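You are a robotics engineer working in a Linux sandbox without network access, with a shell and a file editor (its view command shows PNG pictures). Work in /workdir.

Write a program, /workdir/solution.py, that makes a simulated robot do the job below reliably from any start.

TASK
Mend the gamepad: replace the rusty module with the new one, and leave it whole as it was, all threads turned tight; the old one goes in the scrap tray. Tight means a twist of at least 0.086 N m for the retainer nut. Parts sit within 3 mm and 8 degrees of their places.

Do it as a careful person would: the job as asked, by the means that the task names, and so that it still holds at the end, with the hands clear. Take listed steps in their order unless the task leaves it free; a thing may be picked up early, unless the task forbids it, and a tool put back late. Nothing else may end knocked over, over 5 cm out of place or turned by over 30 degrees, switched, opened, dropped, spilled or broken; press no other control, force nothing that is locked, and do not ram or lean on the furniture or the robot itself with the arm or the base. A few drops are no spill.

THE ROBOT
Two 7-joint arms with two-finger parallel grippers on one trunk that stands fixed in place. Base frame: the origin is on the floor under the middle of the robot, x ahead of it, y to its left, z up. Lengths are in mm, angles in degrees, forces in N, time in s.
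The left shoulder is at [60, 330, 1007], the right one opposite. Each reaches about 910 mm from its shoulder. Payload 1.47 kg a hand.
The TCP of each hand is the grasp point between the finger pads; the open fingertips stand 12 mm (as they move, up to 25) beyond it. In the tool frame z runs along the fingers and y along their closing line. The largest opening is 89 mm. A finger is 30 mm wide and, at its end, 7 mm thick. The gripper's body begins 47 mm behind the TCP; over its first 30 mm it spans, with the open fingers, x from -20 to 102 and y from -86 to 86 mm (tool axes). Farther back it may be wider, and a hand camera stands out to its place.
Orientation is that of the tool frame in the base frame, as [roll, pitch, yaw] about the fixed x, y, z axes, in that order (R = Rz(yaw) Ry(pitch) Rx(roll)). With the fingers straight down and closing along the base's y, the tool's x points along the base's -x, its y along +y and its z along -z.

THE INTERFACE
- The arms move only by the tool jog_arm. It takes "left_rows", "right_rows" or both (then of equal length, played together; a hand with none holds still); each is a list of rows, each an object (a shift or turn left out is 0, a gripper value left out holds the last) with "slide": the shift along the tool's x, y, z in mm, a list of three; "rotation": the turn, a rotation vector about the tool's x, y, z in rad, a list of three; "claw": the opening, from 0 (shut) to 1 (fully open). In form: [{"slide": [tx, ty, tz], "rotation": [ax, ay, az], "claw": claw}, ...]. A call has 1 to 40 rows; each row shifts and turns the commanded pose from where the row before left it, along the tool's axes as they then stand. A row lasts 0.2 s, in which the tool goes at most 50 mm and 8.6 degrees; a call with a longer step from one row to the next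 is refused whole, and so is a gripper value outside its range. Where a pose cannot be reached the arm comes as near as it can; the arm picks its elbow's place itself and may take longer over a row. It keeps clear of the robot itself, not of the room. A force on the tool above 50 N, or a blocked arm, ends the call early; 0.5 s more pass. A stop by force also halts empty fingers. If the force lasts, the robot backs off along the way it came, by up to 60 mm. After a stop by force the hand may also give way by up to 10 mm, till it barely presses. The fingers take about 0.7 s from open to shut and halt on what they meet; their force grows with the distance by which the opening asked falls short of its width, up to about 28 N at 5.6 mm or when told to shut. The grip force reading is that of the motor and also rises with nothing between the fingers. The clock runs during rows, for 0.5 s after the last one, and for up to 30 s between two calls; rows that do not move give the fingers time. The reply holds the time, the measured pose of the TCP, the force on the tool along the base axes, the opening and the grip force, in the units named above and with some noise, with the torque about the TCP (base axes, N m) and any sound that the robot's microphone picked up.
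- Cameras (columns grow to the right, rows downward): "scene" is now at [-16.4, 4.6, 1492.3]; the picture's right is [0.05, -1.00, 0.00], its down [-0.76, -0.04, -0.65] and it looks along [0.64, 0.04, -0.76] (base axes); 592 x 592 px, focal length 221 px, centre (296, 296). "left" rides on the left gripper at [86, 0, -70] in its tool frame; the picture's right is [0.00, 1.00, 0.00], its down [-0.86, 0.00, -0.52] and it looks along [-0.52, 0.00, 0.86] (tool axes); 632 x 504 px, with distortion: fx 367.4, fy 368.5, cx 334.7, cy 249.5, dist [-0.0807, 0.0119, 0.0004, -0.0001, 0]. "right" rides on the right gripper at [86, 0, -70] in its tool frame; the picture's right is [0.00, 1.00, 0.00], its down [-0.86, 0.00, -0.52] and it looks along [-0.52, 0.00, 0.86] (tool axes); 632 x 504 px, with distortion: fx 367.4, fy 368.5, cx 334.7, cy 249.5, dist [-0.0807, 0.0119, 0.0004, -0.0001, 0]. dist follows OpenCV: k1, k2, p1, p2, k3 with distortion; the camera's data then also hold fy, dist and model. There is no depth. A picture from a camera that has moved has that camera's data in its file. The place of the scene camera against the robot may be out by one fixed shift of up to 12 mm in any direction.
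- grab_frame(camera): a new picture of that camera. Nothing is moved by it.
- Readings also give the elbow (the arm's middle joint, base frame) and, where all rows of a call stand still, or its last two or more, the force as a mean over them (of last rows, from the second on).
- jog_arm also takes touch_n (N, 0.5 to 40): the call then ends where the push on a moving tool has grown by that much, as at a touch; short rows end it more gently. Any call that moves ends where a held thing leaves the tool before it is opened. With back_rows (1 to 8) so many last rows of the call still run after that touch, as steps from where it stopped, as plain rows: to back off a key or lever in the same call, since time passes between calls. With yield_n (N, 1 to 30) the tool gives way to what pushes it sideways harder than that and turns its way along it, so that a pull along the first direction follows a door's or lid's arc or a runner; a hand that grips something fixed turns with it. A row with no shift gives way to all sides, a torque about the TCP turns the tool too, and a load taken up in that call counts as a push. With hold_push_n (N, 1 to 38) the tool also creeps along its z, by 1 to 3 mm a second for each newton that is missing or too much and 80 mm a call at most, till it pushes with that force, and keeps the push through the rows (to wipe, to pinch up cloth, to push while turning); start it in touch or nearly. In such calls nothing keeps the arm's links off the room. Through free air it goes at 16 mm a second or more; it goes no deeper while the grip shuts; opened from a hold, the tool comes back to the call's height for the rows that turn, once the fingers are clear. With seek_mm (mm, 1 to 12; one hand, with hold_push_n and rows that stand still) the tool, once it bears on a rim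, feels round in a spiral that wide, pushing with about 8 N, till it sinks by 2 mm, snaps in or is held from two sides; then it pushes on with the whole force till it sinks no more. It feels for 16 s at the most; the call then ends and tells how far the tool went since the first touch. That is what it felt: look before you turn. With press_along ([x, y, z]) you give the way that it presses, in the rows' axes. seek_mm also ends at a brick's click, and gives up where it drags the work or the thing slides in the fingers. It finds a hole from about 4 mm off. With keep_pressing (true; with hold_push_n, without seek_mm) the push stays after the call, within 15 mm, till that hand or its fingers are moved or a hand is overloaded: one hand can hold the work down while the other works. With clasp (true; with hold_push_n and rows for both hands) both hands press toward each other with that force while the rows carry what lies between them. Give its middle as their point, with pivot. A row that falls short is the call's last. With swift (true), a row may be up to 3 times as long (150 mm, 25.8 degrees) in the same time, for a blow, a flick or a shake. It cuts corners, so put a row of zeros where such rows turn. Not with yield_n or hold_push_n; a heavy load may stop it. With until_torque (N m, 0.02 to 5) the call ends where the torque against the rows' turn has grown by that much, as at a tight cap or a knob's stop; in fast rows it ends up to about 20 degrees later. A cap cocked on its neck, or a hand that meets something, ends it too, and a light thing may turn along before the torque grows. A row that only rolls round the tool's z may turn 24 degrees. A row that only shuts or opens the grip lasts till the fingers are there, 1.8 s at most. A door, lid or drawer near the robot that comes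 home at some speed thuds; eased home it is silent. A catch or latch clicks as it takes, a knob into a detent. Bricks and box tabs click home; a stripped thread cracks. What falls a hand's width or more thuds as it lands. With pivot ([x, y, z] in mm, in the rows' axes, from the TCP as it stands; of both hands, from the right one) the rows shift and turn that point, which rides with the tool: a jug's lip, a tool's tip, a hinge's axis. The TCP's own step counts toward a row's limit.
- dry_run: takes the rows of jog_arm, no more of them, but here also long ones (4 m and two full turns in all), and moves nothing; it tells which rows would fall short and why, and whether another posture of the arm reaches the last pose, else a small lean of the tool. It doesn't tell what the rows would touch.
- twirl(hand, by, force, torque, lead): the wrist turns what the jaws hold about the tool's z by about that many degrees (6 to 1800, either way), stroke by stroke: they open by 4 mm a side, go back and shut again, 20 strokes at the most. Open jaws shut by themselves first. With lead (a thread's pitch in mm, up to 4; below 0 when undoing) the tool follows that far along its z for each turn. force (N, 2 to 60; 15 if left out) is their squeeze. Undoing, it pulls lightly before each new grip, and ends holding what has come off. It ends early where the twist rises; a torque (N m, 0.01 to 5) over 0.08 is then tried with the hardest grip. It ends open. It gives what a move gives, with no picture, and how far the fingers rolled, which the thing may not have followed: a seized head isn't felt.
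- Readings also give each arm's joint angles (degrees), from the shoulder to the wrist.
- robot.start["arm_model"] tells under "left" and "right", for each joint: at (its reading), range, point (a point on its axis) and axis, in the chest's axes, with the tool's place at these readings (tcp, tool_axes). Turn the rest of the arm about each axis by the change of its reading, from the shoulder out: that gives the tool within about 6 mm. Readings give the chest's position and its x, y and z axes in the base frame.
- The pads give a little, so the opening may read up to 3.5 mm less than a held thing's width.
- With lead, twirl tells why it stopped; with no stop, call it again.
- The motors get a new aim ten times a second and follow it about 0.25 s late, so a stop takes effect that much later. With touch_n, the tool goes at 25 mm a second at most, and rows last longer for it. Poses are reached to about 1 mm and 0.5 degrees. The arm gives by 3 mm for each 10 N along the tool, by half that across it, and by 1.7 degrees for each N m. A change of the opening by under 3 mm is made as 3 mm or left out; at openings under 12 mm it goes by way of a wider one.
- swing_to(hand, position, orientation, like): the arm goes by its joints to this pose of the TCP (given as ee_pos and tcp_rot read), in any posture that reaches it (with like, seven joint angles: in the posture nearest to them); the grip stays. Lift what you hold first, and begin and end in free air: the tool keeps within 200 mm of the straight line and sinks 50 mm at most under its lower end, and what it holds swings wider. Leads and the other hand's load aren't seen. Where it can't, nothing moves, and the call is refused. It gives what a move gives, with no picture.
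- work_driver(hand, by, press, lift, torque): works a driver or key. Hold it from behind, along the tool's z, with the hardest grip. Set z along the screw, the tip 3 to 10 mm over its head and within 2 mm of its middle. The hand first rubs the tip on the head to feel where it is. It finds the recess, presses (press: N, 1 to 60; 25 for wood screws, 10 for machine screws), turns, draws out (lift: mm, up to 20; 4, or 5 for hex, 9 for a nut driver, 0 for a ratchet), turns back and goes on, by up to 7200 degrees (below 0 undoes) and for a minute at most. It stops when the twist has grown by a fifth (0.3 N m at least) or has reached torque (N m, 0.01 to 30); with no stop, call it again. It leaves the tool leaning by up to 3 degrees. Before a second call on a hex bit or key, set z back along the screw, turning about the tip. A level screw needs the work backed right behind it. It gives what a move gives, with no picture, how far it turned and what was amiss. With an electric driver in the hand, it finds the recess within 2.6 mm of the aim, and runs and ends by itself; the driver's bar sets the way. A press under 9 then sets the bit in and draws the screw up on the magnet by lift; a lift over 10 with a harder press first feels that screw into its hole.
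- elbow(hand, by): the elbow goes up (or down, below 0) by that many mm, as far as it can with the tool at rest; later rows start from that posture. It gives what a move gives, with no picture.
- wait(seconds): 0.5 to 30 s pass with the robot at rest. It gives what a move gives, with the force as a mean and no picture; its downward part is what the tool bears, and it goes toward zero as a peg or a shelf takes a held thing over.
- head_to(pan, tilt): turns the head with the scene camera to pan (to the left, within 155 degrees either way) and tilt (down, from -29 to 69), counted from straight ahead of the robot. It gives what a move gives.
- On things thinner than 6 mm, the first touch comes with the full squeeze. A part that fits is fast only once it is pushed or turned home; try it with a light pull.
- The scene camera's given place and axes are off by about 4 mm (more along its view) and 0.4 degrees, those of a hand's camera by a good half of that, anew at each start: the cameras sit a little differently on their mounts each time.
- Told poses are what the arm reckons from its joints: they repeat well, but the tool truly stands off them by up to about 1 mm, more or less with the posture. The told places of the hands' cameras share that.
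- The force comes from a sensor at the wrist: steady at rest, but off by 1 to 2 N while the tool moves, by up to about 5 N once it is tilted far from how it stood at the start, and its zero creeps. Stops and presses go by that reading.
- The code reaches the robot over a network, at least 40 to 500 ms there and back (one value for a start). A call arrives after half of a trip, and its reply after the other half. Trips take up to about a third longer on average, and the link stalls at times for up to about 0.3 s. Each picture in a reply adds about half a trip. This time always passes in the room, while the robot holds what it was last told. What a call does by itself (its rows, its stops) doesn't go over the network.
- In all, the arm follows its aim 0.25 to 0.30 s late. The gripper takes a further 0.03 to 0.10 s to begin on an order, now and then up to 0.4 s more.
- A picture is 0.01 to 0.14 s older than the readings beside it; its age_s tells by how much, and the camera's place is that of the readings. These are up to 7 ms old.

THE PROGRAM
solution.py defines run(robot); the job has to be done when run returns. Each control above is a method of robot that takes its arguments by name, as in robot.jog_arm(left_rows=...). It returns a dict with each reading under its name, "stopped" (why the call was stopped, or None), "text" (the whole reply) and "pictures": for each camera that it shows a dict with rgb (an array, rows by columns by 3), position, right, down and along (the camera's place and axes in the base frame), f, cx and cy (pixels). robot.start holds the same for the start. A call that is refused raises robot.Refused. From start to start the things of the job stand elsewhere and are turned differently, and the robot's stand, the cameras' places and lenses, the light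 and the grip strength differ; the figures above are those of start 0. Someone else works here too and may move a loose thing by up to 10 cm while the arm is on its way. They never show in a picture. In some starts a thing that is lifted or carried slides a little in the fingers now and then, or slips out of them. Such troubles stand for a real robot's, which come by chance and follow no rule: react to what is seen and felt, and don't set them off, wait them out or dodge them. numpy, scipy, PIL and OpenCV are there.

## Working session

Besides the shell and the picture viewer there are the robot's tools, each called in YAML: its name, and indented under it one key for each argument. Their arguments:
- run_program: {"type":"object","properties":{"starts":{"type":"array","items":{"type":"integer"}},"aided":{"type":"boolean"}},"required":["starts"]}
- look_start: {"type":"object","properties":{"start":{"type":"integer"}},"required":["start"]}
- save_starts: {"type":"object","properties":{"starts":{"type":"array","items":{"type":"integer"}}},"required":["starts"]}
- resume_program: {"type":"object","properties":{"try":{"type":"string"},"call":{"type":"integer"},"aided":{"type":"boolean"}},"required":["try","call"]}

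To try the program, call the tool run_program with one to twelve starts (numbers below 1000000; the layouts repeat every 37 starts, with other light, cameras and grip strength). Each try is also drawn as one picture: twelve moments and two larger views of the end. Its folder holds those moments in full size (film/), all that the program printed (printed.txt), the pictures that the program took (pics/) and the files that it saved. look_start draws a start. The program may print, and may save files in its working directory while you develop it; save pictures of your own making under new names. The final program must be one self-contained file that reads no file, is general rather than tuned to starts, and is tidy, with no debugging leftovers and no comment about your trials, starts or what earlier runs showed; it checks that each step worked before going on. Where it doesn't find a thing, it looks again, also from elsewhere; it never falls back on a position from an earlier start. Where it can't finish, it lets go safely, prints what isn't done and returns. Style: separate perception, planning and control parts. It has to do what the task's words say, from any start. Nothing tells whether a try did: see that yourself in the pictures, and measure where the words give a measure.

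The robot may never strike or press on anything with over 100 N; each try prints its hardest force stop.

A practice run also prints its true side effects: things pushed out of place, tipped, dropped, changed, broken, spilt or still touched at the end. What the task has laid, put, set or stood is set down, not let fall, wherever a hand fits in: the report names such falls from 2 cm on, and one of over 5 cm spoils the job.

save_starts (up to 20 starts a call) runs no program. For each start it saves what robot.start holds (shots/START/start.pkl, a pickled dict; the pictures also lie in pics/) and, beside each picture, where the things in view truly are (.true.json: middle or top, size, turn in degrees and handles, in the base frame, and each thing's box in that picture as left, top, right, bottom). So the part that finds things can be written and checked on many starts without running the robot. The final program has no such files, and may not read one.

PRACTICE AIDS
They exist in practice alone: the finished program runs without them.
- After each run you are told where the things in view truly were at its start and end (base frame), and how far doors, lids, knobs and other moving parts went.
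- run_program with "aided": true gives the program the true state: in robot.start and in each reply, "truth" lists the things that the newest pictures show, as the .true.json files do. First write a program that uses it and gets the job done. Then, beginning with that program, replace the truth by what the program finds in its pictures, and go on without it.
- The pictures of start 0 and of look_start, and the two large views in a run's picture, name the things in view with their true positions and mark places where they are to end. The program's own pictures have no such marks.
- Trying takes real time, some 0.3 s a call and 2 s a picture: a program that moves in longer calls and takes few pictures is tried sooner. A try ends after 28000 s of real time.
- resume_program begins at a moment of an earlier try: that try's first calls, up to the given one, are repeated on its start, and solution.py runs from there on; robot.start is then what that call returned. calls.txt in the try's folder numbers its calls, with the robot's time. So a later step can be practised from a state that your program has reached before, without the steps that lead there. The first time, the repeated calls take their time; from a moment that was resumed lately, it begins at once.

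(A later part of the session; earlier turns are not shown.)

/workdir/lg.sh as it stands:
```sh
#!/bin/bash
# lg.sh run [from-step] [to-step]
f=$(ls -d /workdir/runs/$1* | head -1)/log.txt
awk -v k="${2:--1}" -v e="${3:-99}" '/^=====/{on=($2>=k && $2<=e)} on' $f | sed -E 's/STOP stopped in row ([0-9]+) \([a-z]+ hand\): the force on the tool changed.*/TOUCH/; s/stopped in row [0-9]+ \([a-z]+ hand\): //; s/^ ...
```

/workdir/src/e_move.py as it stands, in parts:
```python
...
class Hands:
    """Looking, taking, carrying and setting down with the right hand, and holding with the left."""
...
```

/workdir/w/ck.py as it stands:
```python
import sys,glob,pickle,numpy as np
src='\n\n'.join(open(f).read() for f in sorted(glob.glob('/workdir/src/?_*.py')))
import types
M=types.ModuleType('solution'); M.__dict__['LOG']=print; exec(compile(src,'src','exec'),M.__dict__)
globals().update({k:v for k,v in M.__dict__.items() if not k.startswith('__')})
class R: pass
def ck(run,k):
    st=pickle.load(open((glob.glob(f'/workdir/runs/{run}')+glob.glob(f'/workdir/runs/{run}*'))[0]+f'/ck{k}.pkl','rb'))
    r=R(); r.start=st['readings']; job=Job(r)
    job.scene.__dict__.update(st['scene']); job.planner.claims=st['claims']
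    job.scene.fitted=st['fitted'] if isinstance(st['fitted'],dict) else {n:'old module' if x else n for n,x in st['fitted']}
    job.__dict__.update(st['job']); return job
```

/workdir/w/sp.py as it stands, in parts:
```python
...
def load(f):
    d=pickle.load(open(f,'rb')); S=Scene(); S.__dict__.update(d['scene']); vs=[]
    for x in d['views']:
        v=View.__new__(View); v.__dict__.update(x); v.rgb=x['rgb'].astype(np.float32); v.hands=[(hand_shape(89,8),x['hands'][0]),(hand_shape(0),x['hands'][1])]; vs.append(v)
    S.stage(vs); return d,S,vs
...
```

```bash
cd /workdir && ./lg.sh 048_start26 11 11 | head -50; echo; W=230 ./lg.sh 048_start27 7 8 | grep -e ' L ' -e MISHAP | head -24; echo; W=230 ./lg.sh 048_start21 11 11 | grep -e ' L ' -e MISHAP | head -24
```

```text
===== 11 scrap the rusty module call 197
198 go>order R [500.2 -618.2 980.3] F [0.2 0.4 -0.7] Mz -0.02 w 88.8  q [-18 11 -16 102 3 68 -36] el 1286
199 go>order L [458.7 128.0 848.7] F [-0.6 -0.6 0.1] Mz 0.07 w 0.0  q [127 50 -73 158 28 -13 -38] el 1182
200 raise_elbow>order L [459.3 127.9 849.1] F [-0.5 -0.3 0.0] Mz 0.05 w 0.0  left hand out of reach approached as far as the arm can: row 1 q [87 27 -
201 go>order L [457.9 51.5 788.9] F [-0.7 -0.7 0.1] Mz 0.1 w 0.0  q [75 38 -21 149 36 -50 -74] el 1209
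202 raise_elbow>order L [457.9 51.5 789.1] F [-0.8 -0.6 0.2] Mz 0.1 w 0.0  left hand out of reach approached as far as the arm can: row 1 q [75 38 -21
203 go>order R [522.8 26.2 835.3] F [0.5 0.3 -0.2] Mz -0.03 w 28.9  q [30 30 9 98 -6 52 108] el 1234
    see pad [525.6  -4.7 739.2] -66.8 share 0.8 [-0.3  0.5  0. ]
205 go>order L [458.3 51.8 777.7] F [-0.6 -0.6 0.1] Mz 0.08 w 0.0  
206 lower>order L [457.9 51.5 774.1] F [-0.8 -0.5 0.5] Mz 0.08 w 0.0 TOUCH
207 <genexpr>>strain>shift>order L [457.9 51.5 774.1] F [-2.5 0.4 6.7] Mz 0.09 w 0.0  
208 <genexpr>>strain>shift>order L [457.9 51.6 774.0] F [-4.5 0.8 14.7] Mz 0.07 w 0.0  
209 <genexpr>>strain>shift>order L [457.7 51.7 774.0] F [-2.2 0.6 20.2] Mz 0.05 w 0.0  
210 <genexpr>>strain>shift>order L [457.6 51.8 773.9] F [-4.4 2.0 28.4] Mz 0.05 w 0.0  
211 press>order L [457.4 51.9 773.8] F [-3.4 1.6 39.4] Mz 0.06 w 0.0  
212 go>order R [522.5 25.8 833.6] F [0.3 0.1 -0.5] Mz -0.02 w 28.9  q [30 30 9 98 -6 52 108] el 1233
    see pad [525.8  -5.  739.2] -66.7 share 0.81 [ 0.1 -0.3  0. ]
214 lower>order R [521.5 26.2 784.8] F [0.5 0.6 -0.1] Mz -0.02 w 28.9  
215 grip>order R [521.9 26.0 785.3] F [0.5 -0.1 3.4] Mz -0.05 w 20.0  
      TRUE load left module off(tool) [-0.3  0.3 -1.3] tilt 0 yaw -67.0 at [522.0 26.0 780.0]
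216 shift>order R [522.4 25.8 790.8] F [0.4 0.4 -0.4] Mz -0.03 w 20.0  heard: pop 
      TRUE load old module off(tool) [-0.1 -0.8 -0.2] tilt 0 yaw -67.0 at [522.0 27.0 823.0]
217 lift_off>order R [521.3 26.6 834.9] F [1.1 0.2 -0.5] Mz -0.04 w 20.0  
218 go>order R [588.6 91.9 802.1] F [0.9 0.1 -0.3] Mz -0.03 w 20.0  q [34 52 7 67 -7 61 109] el 1145
219 lower>order R [587.7 92.2 771.2] F [0.5 0.1 -0.1] Mz -0.02 w 20.0 TOUCH
      TRUE new place module [546.0 -29.0 774.0] -67.0 tilt 0
220 grip>order R [588.0 92.2 771.2] F [0.6 0.7 -0.5] Mz -0.02 w 28.9  
221 go>order R [587.7 92.4 821.3] F [0.4 -0.2 -0.4] Mz -0.03 w 28.9  
222 shift>order L [458.2 51.3 774.1] F [-0.7 -0.7 2.5] Mz 0.11 w 0.0  
223 shift>order L [462.6 49.6 792.8] F [-0.6 -0.6 -0.4] Mz 0.08 w 0.0  
224 go>order R [498.2 -619.9 982.2] F [0.9 -0.2 -0.9] Mz -0.04 w 28.9  q [-21 10 -13 102 2 68 -35] el 1286
225 go>order L [462.5 128.3 853.1] F [-0.9 -0.6 -0.3] Mz 0.07 w 0.0  q [88 27 -31 146 79 -39 -99] el 1248
226 raise_elbow>order L [463.1 128.1 852.2] F [-0.5 -0.3 -0.2] Mz 0.04 w 0.0  left hand out of reach approached as far as the arm can: row 1 q [75 25 
227 go>order L [559.6 447.6 1110.7] F [-0.8 -0.9 -0.4] Mz 0.0 w 0.0  q [109 -18 -109 84 -17 90 -76] el 1281
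228 raise_elbow>order L [559.9 447.9 1111.5] F [-0.4 -0.8 -0.1] Mz 0.0 w 0.0  left hand out of reach approached as far as the arm can: row 1 
229 go>order R [586.9 91.4 818.8] F [0.5 0.3 -0.9] Mz -0.03 w 28.9  q [35 50 6 67 -5 63 108] el 1153
    see old module [588.   92.6 739.2] -49.6 share 0.99 [0.2 0.2 0. ]
231 go>order R [588.1 92.4 820.4] F [0.3 0.5 -1.0] Mz -0.03 w 28.9  q [34 51 8 66 -8 64 92] el 1151
    see old module [587.9  92.3 739.2] -29.2 share 0.99 [-0.  -0.3  0. ]
233 go>order R [587.7 92.1 819.9] F [0.2 0.6 -0.6] Mz -0.03 w 28.9  q [31 51 12 67 -10 63 73] el 1152
    see old module [588.   92.4 739.2] -10.2 share 1.0 [0.1 0.1 0. ]
235 go>order R [587.7 92.4 820.2] F [0.0 0.6 -1.1] Mz -0.03 w 28.9  q [30 52 15 66 -13 64 55] el 1149
    see old module [587.8  92.3 739.2] 9.1 share 1.0 [-0.3 -0.1  0. ]
MISHAP the old module does not stay put
238 grip>order R [587.9 92.5 820.7] F [0.2 0.5 -0.6] Mz -0.03 w 38.9  
239 shift>order R [587.8 92.7 864.4] F [0.5 0.0 -0.9] Mz -0.02 w 38.9  
240 go>order R [526.1 -4.8 877.8] F [0.3 0.6 -0.6] Mz -0.03 w 88.8  q [-6 33 50 100 -29 60 -91] el 1234
241 raise_elbow>order R [525.6 -5.0 877.3] F [0.9 0.0 -0.7] Mz -0.04 w 88.8  right hand out of reach approached as far as the arm can: row 1 q [9 27 3
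    see pad [526.   -5.  739.2] -66.8 share 0.7 [ 0.3 -0.   0. ]
243 go>order R [575.0 81.6 876.2] F [0.5 0.2 -0.5] Mz -0.04 w 88.8  q [18 39 28 83 -22 55 -98] el 1204

134 shift>order L [437.0 -47.3 800.8] F [0.9 -1.7 8.9] Mz 0.0 w 0.0  
135 shift>order L [439.1 -48.9 814.6] F [-0.2 -0.1 0.2] Mz -0.01 w 0.0  
137 go>order L [439.0 -49.1 875.0] F [-0.2 0.1 0.2] Mz -0.04 w 0.0  q [21 21 44 130 -100 67 49] el 1267
138 go>order L [558.6 450.4 1110.1] F [0.1 0.0 0.7] Mz -0.02 w 0.0  q [11 9 -28 84 4 88 -91] el 1289
140 go>order L [470.7 106.5 889.5] F [-0.2 -0.2 0.6] Mz 0.0 w 0.0  q [-46 -80 102 160 1 -20 92] el 1044
141 raise_elbow>order L [470.7 105.7 889.4] F [-0.2 0.1 0.5] Mz -0.05 w 0.0  q [-79 -43 140 148 68 -51 13] el 1193
142 go>order L [452.3 -7.9 829.3] F [-0.3 0.0 0.2] Mz -0.02 w 0.0  q [-87 -55 144 145 33 -67 32] el 1140
143 raise_elbow>order L [452.8 -8.7 830.3] F [-0.2 -0.4 0.2] Mz 0.03 w 0.0  left hand out of reach approached as far as the arm can: row 1 q [-109 -48 165 142 34 -76 14] el 1167
146 go>order L [452.5 -8.8 819.2] F [-0.1 0.1 0.3] Mz -0.02 w 0.0  
147 lower>order L [453.5 -8.0 814.4] F [0.1 -0.1 0.6] Mz -0.02 w 0.0 TOUCH
148 <genexpr>>strain>shift>order L [454.1 -8.1 813.8] F [-0.1 0.0 5.3] Mz -0.01 w 0.0  
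149 <genexpr>>strain>shift>order L [454.0 -8.1 813.5] F [-2.0 1.6 12.8] Mz -0.02 w 0.0  
150 <genexpr>>strain>shift>order L [453.9 -8.0 813.4] F [-3.0 0.8 18.5] Mz -0.03 w 0.0  
151 <genexpr>>strain>shift>order L [453.9 -8.0 813.2] F [-2.8 1.0 23.4] Mz -0.04 w 0.0  
152 press>order L [453.6 -7.8 812.9] F [-3.9 1.2 38.2] Mz -0.03 w 0.0  
160 shift>order L [455.5 -7.0 816.6] F [0.9 2.4 8.1] Mz -0.01 w 0.0  
161 shift>order L [455.5 -8.9 831.8] F [0.0 0.1 0.0] Mz -0.05 w 0.0  
162 shift>order L [372.7 62.8 831.5] F [0.0 0.1 0.1] Mz -0.04 w 0.0  
169 go>order L [392.1 148.9 931.3] F [-0.5 -0.1 0.3] Mz -0.02 w 0.0  q [-78 -21 147 169 64 -68 12] el 1266
170 raise_elbow>order L [392.1 149.1 931.2] F [-0.5 0.1 0.2] Mz -0.03 w 0.0  left hand out of reach approached as far as the arm can: row 1 q [-78 -21 146 169 64 -68 12] el 1266
171 go>order L [496.1 334.0 1140.8] F [-0.1 -0.2 0.2] Mz -0.02 w 0.0  left hand out of reach approached as far as the arm can: row 15 (row 15: joint 6 7 at its end (1 is at the shoulder); short by 26.0 mm and 8.0 degrees) q [-59 5
MISHAP the left hand did not get to its goal: out of reach
176 go>order L [495.9 334.7 1140.0] F [-0.3 -0.4 0.2] Mz 0.0 w 0.0  left hand out of reach approached as far as the arm can: row 1 (row 1: joint 6 7 at its end (1 is at the shoulder); short by 27.0 mm and 8.0 degrees) q [-59 54 12
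MISHAP the left hand did not get to its goal: out of reach

227 go>order L [475.0 77.5 849.7] F [0.4 0.4 -0.1] Mz -0.05 w 0.0  q [-60 54 65 144 -63 -8 -110] el 1160
228 raise_elbow>order L [474.9 77.5 849.7] F [0.1 0.2 0.0] Mz -0.03 w 0.0  left hand out of reach approached as far as the arm can: row 1 q [-60 54 65 144 -63 -8 -110] el 1160
229 go>order L [542.2 115.8 789.6] F [0.3 0.2 -0.4] Mz -0.05 w 0.0  q [-28 44 36 142 -31 -40 -115] el 1189
230 raise_elbow>order L [542.0 115.3 790.0] F [0.0 -0.3 -0.3] Mz 0.0 w 0.0  left hand out of reach approached as far as the arm can: row 1 q [-11 39 17 140 -41 -46 -98] el 1203
233 go>order L [541.6 116.8 778.5] F [0.0 0.4 -0.3] Mz -0.03 w 0.0  
234 lower>order L [541.5 116.6 774.0] F [0.0 0.3 0.2] Mz -0.02 w 0.0 TOUCH
235 <genexpr>>strain>shift>order L [541.4 116.7 774.0] F [-2.7 1.4 7.9] Mz 0.02 w 0.0  
236 <genexpr>>strain>shift>order L [541.2 116.7 773.9] F [-2.8 2.0 13.2] Mz 0.01 w 0.0  
237 <genexpr>>strain>shift>order L [541.2 116.7 773.9] F [-2.7 1.7 19.5] Mz 0.03 w 0.0  
238 <genexpr>>strain>shift>order L [541.1 116.8 773.8] F [-2.4 1.0 24.8] Mz 0.04 w 0.0  
239 press>order L [540.8 117.0 773.9] F [-3.8 2.0 41.4] Mz 0.07 w 0.0  
252 shift>order L [541.7 116.6 774.3] F [-0.1 0.8 7.3] Mz -0.08 w 0.0  
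253 shift>order L [544.3 115.2 788.9] F [0.1 0.1 -0.7] Mz -0.02 w 0.0  
255 go>order L [479.0 76.0 849.3] F [0.2 0.2 -0.3] Mz -0.03 w 0.0  q [-21 32 24 135 -84 -40 -72] el 1232
256 raise_elbow>order L [479.0 75.8 849.6] F [-0.2 0.2 -0.5] Mz 0.01 w 0.0  left hand out of reach approached as far as the arm can: row 1 q [-10 30 13 134 -82 -45 -71] el 1236
257 go>order L [545.4 392.7 1070.0] F [-0.3 0.1 0.2] Mz -0.01 w 0.0  left hand out of reach approached as far as the arm can: row 12 (row 12: joint 5 6 at its end (1 is at the shoulder); short by 36.0 mm and 8.0 degrees) q [-13 39
MISHAP the left hand did not get to its goal: out of reach
262 go>order L [545.4 394.5 1070.3] F [0.3 0.1 -0.5] Mz -0.01 w 0.0  left hand out of reach approached as far as the arm can: row 1 (row 1: joint 5 6 at its end (1 is at the shoulder); short by 34.0 mm and 7.0 degrees) q [-13 40 4
MISHAP the left hand did not get to its goal: out of reach
267 go>order L [545.2 396.3 1070.3] F [0.0 0.4 -0.4] Mz 0.0 w 0.0  left hand out of reach approached as far as the arm can: row 1 (row 1: joint 5 6 at its end (1 is at the shoulder); short by 33.0 mm and 7.0 degrees) q [-13 40 4 4
MISHAP the left hand did not get to its goal: out of reach
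272 go>order L [544.8 398.2 1071.6] F [0.0 0.2 -0.5] Mz 0.0 w 0.0  left hand out of reach approached as far as the arm can: row 1 (row 1: joint 5 6 at its end (1 is at the shoulder); short by 32.0 mm and 7.0 degrees) q [-13 40 4 4
MISHAP the left hand did not get to its goal: out of reach
277 go>order L [544.4 400.2 1072.8] F [-0.6 -0.2 -0.3] Mz 0.01 w 0.0  left hand out of reach approached as far as the arm can: row 1 (row 1: joint 5 6 at its end (1 is at the shoulder); short by 31.0 mm and 6.0 degrees) q [-13 39 
```

```bash
cd /workdir && cat w/fk.py; python3 - <<'EOF'
import pickle
r=pickle.load(open('/workdir/shots/0/start.pkl','rb'))
for k,v in r['arm_model']['left'].items(): print(k,v)
EOF
cat > solution.py <<'EOF'
def run(robot):
    s=robot.start; print(s['left_ee_pos'],s['left_tcp_rot'],s['left_joint angles'])
    r=robot.dry_run(left_rows=[{'slide':[0,0,-100]},{'slide':[0,0,-500]}]); print({k:v for k,v in r.items() if k!='pictures'})
    try:
        r=robot.swing_to(hand='left',position=[560,450,1110],orientation=[180,0,105],like=[11,9,-28,84,4,88,-91]); print(r['text'][:1200])
    except robot.Refused as e: print('REFUSED',e)
EOF
cd w; python3 -c "
from ck import *
print(Rotation.from_matrix(Hands.RESTS['left'][:3,:3]).as_euler('xyz',degrees=True))"; ls /workdir/runs/048_start26/pics | sed -n '28,45p' | tr '\n' ' '
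```

```text
from ck import *
def fk(model,q,chest):
    "joint points and tool pose"
    T=np.eye(4); pts=[]; axes=[]
    for at,p,a,v in zip(model['at'],model['point'],model['axis'],q):
        pts.append(carry(T,p)+chest); axes.append(T[:3,:3]@a)
        Rm=Rotation.from_rotvec(np.radians(v-at)*np.array(a)).as_matrix()
        T=T@frame(np.array(p)-Rm@p,Rm)
    tool=T@frame(model['tcp'],np.array(model['tool_axes']).T)
    return np.array(pts),np.array(axes),moved(tool,chest)
if __name__=='__main__':
    j=ck('040_start26',7); r=j.readings; m=r['arm_model']['left']; print(m)
    np.set_printoptions(precision=0,suppress=True)
    for side,q in (('left',[7,59,39,133,17,-89,-31]),('left',[40,31,14,124,-109,62,62]),('right',[61,58,-43,71,36,63,-3])):
        pts,ax,tool=fk(r['arm_model'][side],q,np.array(r['chest position']))
        print(side,q); print(pts); print('tool',tool[:3,3],np.round(tool[:3,2]*100)); print('model',*arm_joints(tool,j.planner.shoulders[side]))
at [72.26, -26.41, -40.87, 116.9, -16.88, 83.92, -143.56]
range [[-175.0, 175.0], [-116.0, 118.0], [-175.0, 175.0], [-3.0, 181.0], [-175.0, 175.0], [-95.0, 178.0], [-175.0, 175.0]]
point [[60.0, 330.0, 0.0], [60.0, 330.0, 0.0], [20.3, 454.1, 262.4], [63.8, 430.7, 280.1], [358.0, 242.6, 317.7], [358.0, 242.6, 317.7], [419.1, 197.3, 220.7]]
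axis [[0.0, 0.0, -1.0], [0.9524, 0.3048, 0.0], [0.1355, -0.4236, -0.8957], [0.5417, 0.7886, -0.291], [-0.8011, 0.5891, 0.1054], [0.5922, 0.8058, -0.0024], [0.001, 0.0022, 1.0]]
slides [False, False, False, False, False, False, False]
tcp [418.9, 197.0, 70.9]
tool_axes [[-1.0, -0.0021, 0.001], [-0.0021, 1.0, -0.0022], [-0.001, -0.0022, -1.0]]
[180.   0. -75.]
040_right.png 043_right.json 043_right.png 045_right.json 045_right.png 048_right.json 048_right.png 052_right.json 052_right.png 067_right.json 067_right.png 069_right.json 069_right.png 072_right.json 072_right.png 075_right.json 075_right.png 077_right.json 
```

```bash
cd /workdir && sed -i 's/orientation=\[180,0,105\]/orientation=[180,0,-75]/' solution.py && ls runs/048_start26/pics | grep png | sed -n '40,60p' | tr '\n' ' '
```

```text
275_right.png 276_right.png 281_right.png 284_right.png 286_right.png 288_right.png 290_right.png 292_right.png 295_right.png 297_right.png 300_right.png 302_right.png 303_right.png 307_right.png 309_right.png 311_right.png 313_right.png 315_right.png 318_right.png 321_right.png 323_right.png 
```

resume_program:
  try: "048_start27"
  call: 171

```text
start 27: the program ran to its end; ended at 343 s after 2 calls; force stops 0; side effects: none; picture: runs/049_start27/film.png
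truly, at the start (base frame, mm): gamepad body middle [681.0, -96.0, 766.0], turned -1.0 degrees; module middle [643.0, 21.0, 750.0], turned 170.0 degrees; top shell middle [681.0, -96.0, 770.0], turned -1.0 degrees; direction cross middle [627.0, -67.0, 791.0], turned -1.0 degrees; thumb cap middle [651.0, -87.0, 795.0], turned -1.0 degrees; thumb cap middle [711.0, -88.0, 795.0], turned -1.0 degrees; scrap tray top [537.0, 59.0, 744.0], turned -61.0 degrees; leaflet middle [575.0, 254.0, 873.0], turned 0.0 degrees; scrap tray middle [537.0, 59.0, 751.0], turned -61.0 degrees; pulley sheave middle [545.0, 435.0, 749.0], turned 180.0 degrees
truly, at the end (base frame, mm): gamepad body middle [463.0, -44.0, 766.0], turned -78.0 degrees; retainer bar middle [471.0, -42.0, 770.0], turned -78.0 degrees; module middle [427.0, 84.0, 760.0], turned -179.0 degrees; top shell middle [693.0, 11.0, 756.0], turned -98.0 degrees; direction cross middle [628.0, -98.0, 745.0], turned -98.0 degrees; thumb cap middle [548.0, -116.0, 748.0], turned -159.0 degrees; thumb cap middle [612.0, -20.0, 748.0], turned -78.0 degrees; scrap tray top [537.0, 59.0, 744.0], turned -61.0 degrees; leaflet middle [575.0, 254.0, 873.0], turned 0.0 degrees; pulley sheave middle [545.0, 435.0, 749.0], turned 180.0 degrees; flanged bearing middle [583.0, 520.0, 748.0], turned 180.0 degrees; flanged bearing middle [645.0, 520.0, 748.0], turned 180.0 degrees; knurled nut middle [570.0, 595.0, 747.0], turned -180.0 degrees; knurled nut middle [640.0, 595.0, 747.0], turned -180.0 degrees; pulley wall plate middle [820.0, 455.0, 776.0], turned 180.0 degrees
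[496.2, 334.1, 1140.7] [-158.9, -19.5, -50.7] [-59.1, 53.9, 123.2, 96.1, 110.0, -94.6, -175.6]
{'stopped': None, 'text': 'left hand would fall short: row 1, 2 (row 1: joint 6, 7 at its end (1 is at the shoulder); short by 91.0 mm and 0.0 degrees; no clear posture reaches the last pose from here)', 'left hand would fall short': 'row 1, 2 (row 1: joint 6, 7 at its end (1 is at the shoulder); short by 91.0 mm and 0.0 degrees; no clear posture reaches the last pose from here)'}
t: 343.2
left_ee_pos: [559.4, 449.7, 1110.3]
left_tcp_rot: [-179.9, -0.1, -74.9]
left_wrist_force: [0.0, -0.3, 0.1]
left_moment: [0.04, 0.01, -0.02]
left_width: 0.0
left_gripper_force: 22.6
left_joint angles: [4.6, 8.4, -20.4, 83.8, 3.0, 88.3, -90.5]
left_elbow: [152.9, 341.3, 1289.8]
right_ee_pos: [497.7, -619.0, 979.7]
right_tcp_rot: [-179.8, 0.1, -0.3]
right_wrist_force: [-0.1, -0.2, -0.1]
right_moment: [0.04, -0.01, 0.0]
right_width: 72.0
right_gripper_force: 0.0
right_joint angles: [-5.0, 11.7, -31.2, 102.3, 6.6, 68.0, -37.9]
right_elbow: [161.0, -366.0, 1284.9]
chest position: [-0.0, -0.1, 1007.1]
chest axes: [[1.0, 0.0, 0.0], [0.0, 1.0, 0.0], [0.0, 0.0, 1.0]]
head pan, tilt: [5.6, 47.2]
```

```bash
cd /workdir && ls runs/049_start27 runs/049_start27/film && cat runs/049_start27/calls.txt | tail -4 | cut -c1-250; python3 - <<'EOF'
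import cv2,numpy as np,glob
fs=sorted(glob.glob('/workdir/runs/048_start26/pics/*_right.png'))
print([f.split('/')[-1][:3] for f in fs])
EOF
```

```text
runs/049_start27:
calls.txt
film
film.png
printed.txt
solution.py

runs/049_start27/film:
00_0s.png
01_18s.png
02_42s.png
03_59s.png
04_79s.png
05_113s.png
06_153s.png
07_189s.png
08_222s.png
09_261s.png
10_306s.png
11_343s.png
170 334.4 s elbow
171 338.1 s jog_arm
172 338.2 s dry_run
173 343.2 s swing_to
['000', '008', '010', '012', '015', '022', '024', '027', '030', '034', '038', '040', '043', '045', '048', '052', '067', '069', '072', '075', '077', '080', '097', '107', '122', '135', '157', '167', '191', '216', '223', '233', '241', '250', '268', '271', '273', '275', '276', '281', '284', '286', '288', '290', '292', '295', '297', '300', '302', '303', '307', '309', '311', '313', '315', '318', '321', '323', '325', '327', '328', '333', '336', '338', '340', '342', '344', '347', '349', '351', '353', '354', '359', '362', '364', '366', '369', '372', '375', '377', '379', '381', '382', '387', '389', '391', '393', '395', '397', '400', '402', '404', '407', '408', '409']
```

View /workdir/runs/049_start27/film.png

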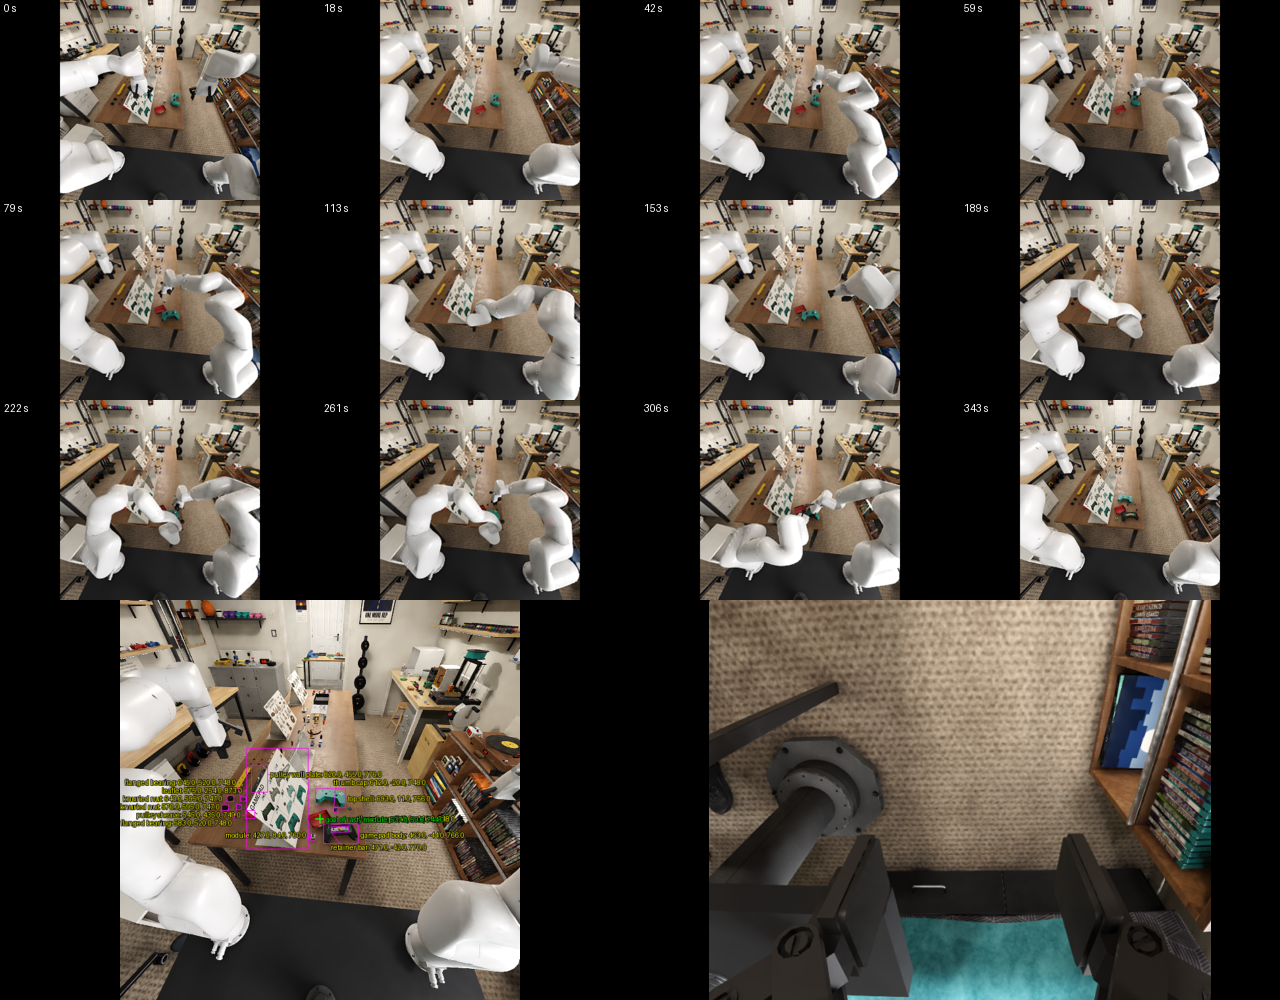

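```bash
cd /workdir && grep -l swing_to runs/*/solution.py t/*.py w/*.py 2>/dev/null | head; for d in $(grep -l swing_to runs/*/solution.py | head -4 | xargs -n1 dirname); do echo $d; cut -c1-260 $d/printed.txt | head -12; done; for r in runs/048_*; do echo $r; W=300 ./lg.sh $(basename $r) 4 11 | grep -e 'press>order L' -e 'go>order L.* q' | sed -E 's/F \[.*(q \[)/\1/; s/order L//' | awk '/q \[/{last=$0; print "   ",$0}' | cut -c1-100 | sed -n '1,14p' | grep -v -e ' 11[01][0-9]\.[0-9]\]' ; done
```

```text
runs/019_start0/solution.py
runs/036_start2/solution.py
runs/049_start27/solution.py
runs/019_start0
t: 6.6
left_ee_pos: [450.2, 25.8, 1087.0]
left_tcp_rot: [-179.9, 59.0, 90.0]
left_wrist_force: [-1.2, -0.2, 1.2]
left_moment: [0.12, -0.08, 0.15]
left_width: 88.8
left_gripper_force: 0.0
left_joint angles: [17.1, -12.2, 0.7, 127.1, 66.5, 63.0, 75.8]
left_elbow: [49.9, 332.2, 1303.7]
right_ee_pos: [450.1, -200.6, 949.8]
right_tcp_rot: [180.0, 0.0, -180.0]
right_wrist_force: [0.2, 0.3, 0.3]
runs/036_start2
Mishap: the left hand did not get to its goal: out of reach.
Mishap: the left arm cannot change its posture.
done to step 9
runs/049_start27
[496.2, 334.1, 1140.7] [-158.9, -19.5, -50.7] [-59.1, 53.9, 123.2, 96.1, 110.0, -94.6, -175.6]
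{'stopped': None, 'text': 'left hand would fall short: row 1, 2 (row 1: joint 6, 7 at its end (1 is at the shoulder); short by 91.0 mm and 0.0 degrees; no clear posture reaches the last pose from here)', 'left hand would fall short': 'row 1, 2 (row 1: joint 6,
t: 343.2
left_ee_pos: [559.4, 449.7, 1110.3]
left_tcp_rot: [-179.9, -0.1, -74.9]
left_wrist_force: [0.0, -0.3, 0.1]
left_moment: [0.04, 0.01, -0.02]
left_width: 0.0
left_gripper_force: 22.6
left_joint angles: [4.6, 8.4, -20.4, 83.8, 3.0, 88.3, -90.5]
left_elbow: [152.9, 341.3, 1289.8]
right_ee_pos: [497.7, -619.0, 979.7]
runs/048_start16
    87 go> [572.5 -172.2 879.6] q [56 51 6 73 -76 69 28] el 1151
    88 go> [572.0 -173.7 820.0] q [57 58 5 71 -78 67 33] el 1120
    142 go> [576.5 -175.6 884.2] q [57 52 5 71 -75 69 27] el 1148
    145 go> [580.8 -86.5 891.6] q [29 36 28 108 -116 68 136] el 1217
    146 go> [579.9 -131.7 830.2] q [31 45 26 104 -130 64 141] el 1180
    172 go> [490.0 -51.2 899.8] q [28 20 31 130 -116 66 145] el 1267
    214 go> [523.0 -117.3 848.3] q [63 32 -10 106 -81 40 35] el 1227
    215 go> [523.5 -117.4 788.1] q [63 40 -11 103 -85 39 42] el 1197
    241 go> [529.5 -122.6 860.7] q [62 32 -9 104 -79 41 32] el 1228
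runs/048_start21
    101 go> [547.9 125.4 880.7] q [31 10 5 136 -106 48 52] el 1286
    102 go> [554.8 36.9 820.7] q [33 22 5 129 -134 41 65] el 1258
    154 go> [550.3 125.4 869.1] q [32 12 4 135 -106 48 54] el 1282
    157 go> [469.7 10.3 891.0] q [44 12 -25 141 116 64 -151] el 1284
    158 go> [579.8 73.6 831.1] q [44 26 -25 135 152 61 -160] el 1249
    186 go> [399.5 68.2 883.4] q [43 -3 -27 159 119 61 -160] el 1302
    227 go> [475.0 77.5 849.7] q [-60 54 65 144 -63 -8 -110] el 1160
    229 go> [542.2 115.8 789.6] q [-28 44 36 142 -31 -40 -115] el 1189
    255 go> [479.0 76.0 849.3] q [-21 32 24 135 -84 -40 -72] el 1232
    257 go> [545.4 392.7 1070.0] q [-13 39 5 44 -175 -95 83] el 1200
    262 go> [545.4 394.5 1070.3] q [-13 40 4 44 -175 -95 84] el 1200
    267 go> [545.2 396.3 1070.3] q [-13 40 4 44 -175 -95 84] el 1200
runs/048_start24
    95 go> [521.6 83.1 881.2] q [32 9 10 137 -106 48 53] el 1288
    96 go> [521.6 65.2 820.7] q [36 19 7 134 -117 50 62] el 1266
    105 go> [519.6 81.8 880.7] q [35 9 7 137 -106 48 52] el 1288
    119 go> [520.1 91.8 881.3] q [28 8 14 138 -107 49 53] el 1289
    120 go> [522.2 64.4 821.3] q [31 19 12 135 -119 50 62] el 1267
    174 go> [521.1 92.5 871.8] q [30 10 12 138 -107 50 54] el 1286
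    177 go> [418.3 21.1 892.5] q [52 4 -31 151 117 62 -155] el 1296
    178 go> [545.8 103.8 831.0] q [50 22 -31 144 159 63 -163] el 1263
    207 go> [343.8 72.0 885.5] q [81 -26 -66 167 118 43 -172] el 1280
    248 go> [417.9 83.6 850.0] q [110 -55 -94 162 15 -14 -176] el 1173
    250 go> [502.8 140.7 789.2] q [152 -41 -143 153 -20 -50 -121] el 1199
runs/048_start26
    75 go> [499.3 -9.4 880.1] q [58 18 -4 125 -90 54 48] el 1269
    76 go> [499.3 -9.8 820.7] q [58 27 -4 123 -94 54 56] el 1245
    123 go> [504.4 -12.6 874.1] q [57 20 -3 123 -89 55 48] el 1264
    127 go> [510.0 134.6 890.4] q [-3 9 46 147 -118 66 152] el 1290
    128 go> [511.5 30.7 830.1] q [0 27 43 142 -149 69 155] el 1250
    155 go> [427.5 167.0 946.0] q [-16 -42 58 162 -114 24 163] el 1245
    199 go> [458.7 128.0 848.7] q [127 50 -73 158 28 -13 -38] el 1182
    201 go> [457.9 51.5 788.9] q [75 38 -21 149 36 -50 -74] el 1209
    225 go> [462.5 128.3 853.1] q [88 27 -31 146 79 -39 -99] el 1248
runs/048_start27
    88 go> [436.6 -45.8 879.8] q [19 20 46 131 -99 67 49] el 1270
    89 go> [436.3 -45.8 820.4] q [23 30 42 129 -106 72 55] el 1240
    137 go> [439.0 -49.1 875.0] q [21 21 44 130 -100 67 49] el 1267
    140 go> [470.7 106.5 889.5] q [-46 -80 102 160 1 -20 92] el 1044
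    142 go> [452.3 -7.9 829.3] q [-87 -55 144 145 33 -67 32] el 1140
    169 go> [392.1 148.9 931.3] q [-78 -21 147 169 64 -68 12] el 1266
    171 go> [496.1 334.0 1140.8] q [-59 54 123 96 110 -95 -176] el 1203
    176 go> [495.9 334.7 1140.0] q [-59 54 123 96 110 -94 -176] el 1203
    181 go> [495.8 334.9 1139.0] q [-60 54 123 97 110 -94 -175] el 1202
    186 go> [495.8 335.0 1138.3] q [-60 54 123 97 110 -94 -175] el 1202
    191 go> [495.8 334.8 1137.0] q [-60 54 123 97 110 -94 -175] el 1202
    196 go> [495.7 335.6 1135.9] q [-60 54 123 97 110 -94 -176] el 1201
runs/048_start34
    68 go> [538.6 -185.5 879.3] q [50 47 17 82 -86 70 32] el 1171
    69 go> [539.1 -186.4 820.3] q [52 54 15 80 -88 69 36] el 1141
    121 go> [543.7 -188.4 887.1] q [52 47 15 80 -84 70 30] el 1170
    124 go> [566.0 -52.2 888.6] q [15 35 42 117 -120 74 137] el 1224
    125 go> [551.2 -145.2 831.2] q [18 45 38 111 -144 63 140] el 1184
    153 go> [489.1 2.0 939.5] q [9 9 46 138 -113 62 142] el 1291
    199 go> [503.9 -96.2 848.2] q [53 27 0 114 -92 41 39] el 1245
    200 go> [502.0 -121.4 789.0] q [54 36 0 110 -104 38 48] el 1215
    225 go> [505.4 -97.4 842.8] q [52 28 2 113 -92 41 40] el 1242
runs/048_start4
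    70 go> [651.9 -167.6 881.4] q [50 53 1 70 -81 52 23] el 1141
    71 go> [650.6 -168.1 820.0] q [51 60 0 67 -82 51 27] el 1109
    119 go> [653.2 -147.2 881.0] q [50 49 -2 77 -84 47 25] el 1161
    126 go> [521.4 -177.5 890.6] q [21 37 17 102 101 49 -140] el 1210
    127 go> [678.0 -122.2 832.9] q [28 49 7 87 151 33 -165] el 1159
    156 go> [439.6 -115.5 895.1] q [29 20 5 126 112 57 -149] el 1264
    236 go> [625.2 4.0 848.6] q [40 32 0 105 -87 41 35] el 1227
    237 go> [625.9 -95.5 789.3] q [38 45 1 94 -117 23 43] el 1179
    262 go> [631.0 0.7 854.7] q [38 33 1 104 -86 42 33] el 1226
runs/048_start7
    74 go> [628.1 -161.4 880.3] q [56 51 -5 73 -74 54 24] el 1150
    75 go> [627.3 -162.8 820.7] q [57 58 -6 71 -76 53 29] el 1118
    127 go> [631.8 -164.5 882.1] q [56 52 -6 72 -74 54 23] el 1146
    130 go> [534.4 -149.4 891.5] q [26 34 7 105 105 54 -141] el 1220
    131 go> [647.1 -113.7 830.7] q [28 45 5 95 137 40 -156] el 1176
    157 go> [474.5 -73.0 895.5] q [23 19 5 128 112 57 -149] el 1267
    200 go> [588.1 -46.0 848.3] q [38 32 9 106 -91 45 36] el 1228
    201 go> [588.4 -100.7 789.8] q [38 42 8 100 -107 36 40] el 1191
    226 go> [593.5 -50.6 858.8] q [37 32 9 105 -90 45 33] el 1228
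```

```bash
cd /workdir && python3 - <<'EOF'
import cv2,numpy as np
ims=[cv2.imread(f'/workdir/runs/048_start26/pics/{n}_right.png') for n in('268','273','286','288','290','292')]
ims=[cv2.resize(i[130:400,170:500],None,fx=1.8,fy=1.8,interpolation=cv2.INTER_CUBIC) for i in ims]
cv2.imwrite('/workdir/v/a.png',np.vstack([np.hstack(ims[:3]),np.hstack(ims[3:])]))
EOF
./lg.sh 048_start26 11 11 | grep -e spot -e FOUND | head -24; ./lg.sh 048_start7 11 11 | grep -e FOUND -e GRIP -e MISHAP -e 'see old' | head -30
```

```text
      spot old module [589.  92. 759.] 0 0 0.93
      spot old module [588.  92. 760.] 0 0 1.06
      spot old module [588.  92. 759.] 0 0.15 1.07
      spot old module [588.  92. 759.] 0 0 1.07
      spot old module [588.  92. 760.] 0 0 1.06
      spot old module [588.  92. 759.] 0 0.15 1.14
      spot old module [588.  92. 759.] 0 0 1.11
      spot old module [588.  92. 760.] 0 0 1.07
      spot old module [588.  92. 759.] 0 0.15 1.07
      spot old module [588.  92. 759.] 0 0 1.12
      spot old module [588.  92. 760.] 0 0 1.06
      spot old module [588.  92. 759.] 0 0.15 1.14
      spot old module [732.  48. 755.] 115 0 0.4
      spot old module [711.  40. 770.] 144 0 -0.74
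      spot old module [732.  48. 755.] 65 0 0.19
      spot old module [724.  47. 774.] 104 0 -0.34
      spot old module [578.  98. 749.] 117 0 0.09
      spot old module [585.  93. 774.] 47 0 -0.13
      spot old module [578.  98. 749.] 63 0 -0.62
      spot old module [578.  99. 745.] 48 0 -0.42
      spot old module [476.   4. 758.] 154 0 0.29
      spot old module [476.   5. 761.] 99 0 -0.07
      spot old module [476.   4. 758.] 26 0 -0.09
      spot old module [480.   5. 753.] 83 0 -0.56
    see old module [ 668.2 -267.5  739.3] -56.9 share 0.92 [-0.4  0.6  0. ]
    see old module [ 668.3 -268.   739.3] -37.1 share 0.93 [ 0.2 -0.5  0. ]
    see old module [ 668.3 -267.7  739.3] -20.3 share 0.99 [-0.   0.2  0. ]
MISHAP no grip suits the old module
    FOUND old module [ 668.1 -267.9  759.3] tilt 0 err [-0.9 -0.9 -0.7] true tilt 0
    see old module [ 668.2 -267.7  739.3] 38.5 share 0.99 [0.1 0.1 0. ]
    see old module [ 668.3 -267.8  739.3] 55.0 share 0.96 [ 0.1 -0.1  0. ]
    see old module [ 668.2 -267.9  739.3] 73.5 share 0.98 [-0.1 -0.1  0. ]
MISHAP no grip suits the old module
    FOUND old module [ 668.1 -267.9  759.3] tilt 0 err [-0.9 -0.9 -0.7] true tilt 0
    see old module [ 668.2 -267.6  739.3] 34.2 share 0.96 [0.1 0.3 0. ]
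    see old module [ 667.9 -267.7  739.3] 52.9 share 0.97 [-0.3 -0.2  0. ]
    see old module [ 668.1 -267.5  739.3] 71.9 share 0.99 [0.2 0.2 0. ]
MISHAP no grip suits the old module
    FOUND old module [ 668.1 -267.7  759.3] tilt 0 err [-0.9 -0.7 -0.7] true tilt 0
    GRIP old module lean 0 w 20 rest 0 cost -16
    see old module [ 668.4 -267.8  739.3] 152.5 share 0.96 [ 0.4 -0.   0. ]
MISHAP the fingers missed the old module
    FOUND old module [ 668.2 -268.   759.3] tilt 0 err [-0.8 -1.  -0.7] true tilt 0
    see old module [ 668.4 -267.9  739.3] 111.0 share 1.0 [0.2 0.  0. ]
    see old module [ 668.  -268.2  739.3] 127.8 share 1.0 [-0.4 -0.2  0. ]
    see old module [ 668.4 -268.   739.3] 146.9 share 1.0 [0.3 0.2 0. ]
    see old module [ 668.5 -268.   739.3] 167.2 share 0.99 [ 0.1 -0.   0. ]
MISHAP the old module does not stay put
    FOUND old module [ 668.2 -267.8  759.3] tilt 0 err [-0.8 -0.8 -0.7] true tilt 0
    see old module [ 668.3 -267.3  739.3] -55.2 share 0.97 [0.1 0.6 0. ]
    see old module [ 668.2 -267.8  739.3] -36.3 share 0.96 [-0.1 -0.6  0. ]
    see old module [ 668.3 -267.7  739.3] -18.1 share 0.98 [0.1 0.2 0. ]
MISHAP no grip suits the old module
```

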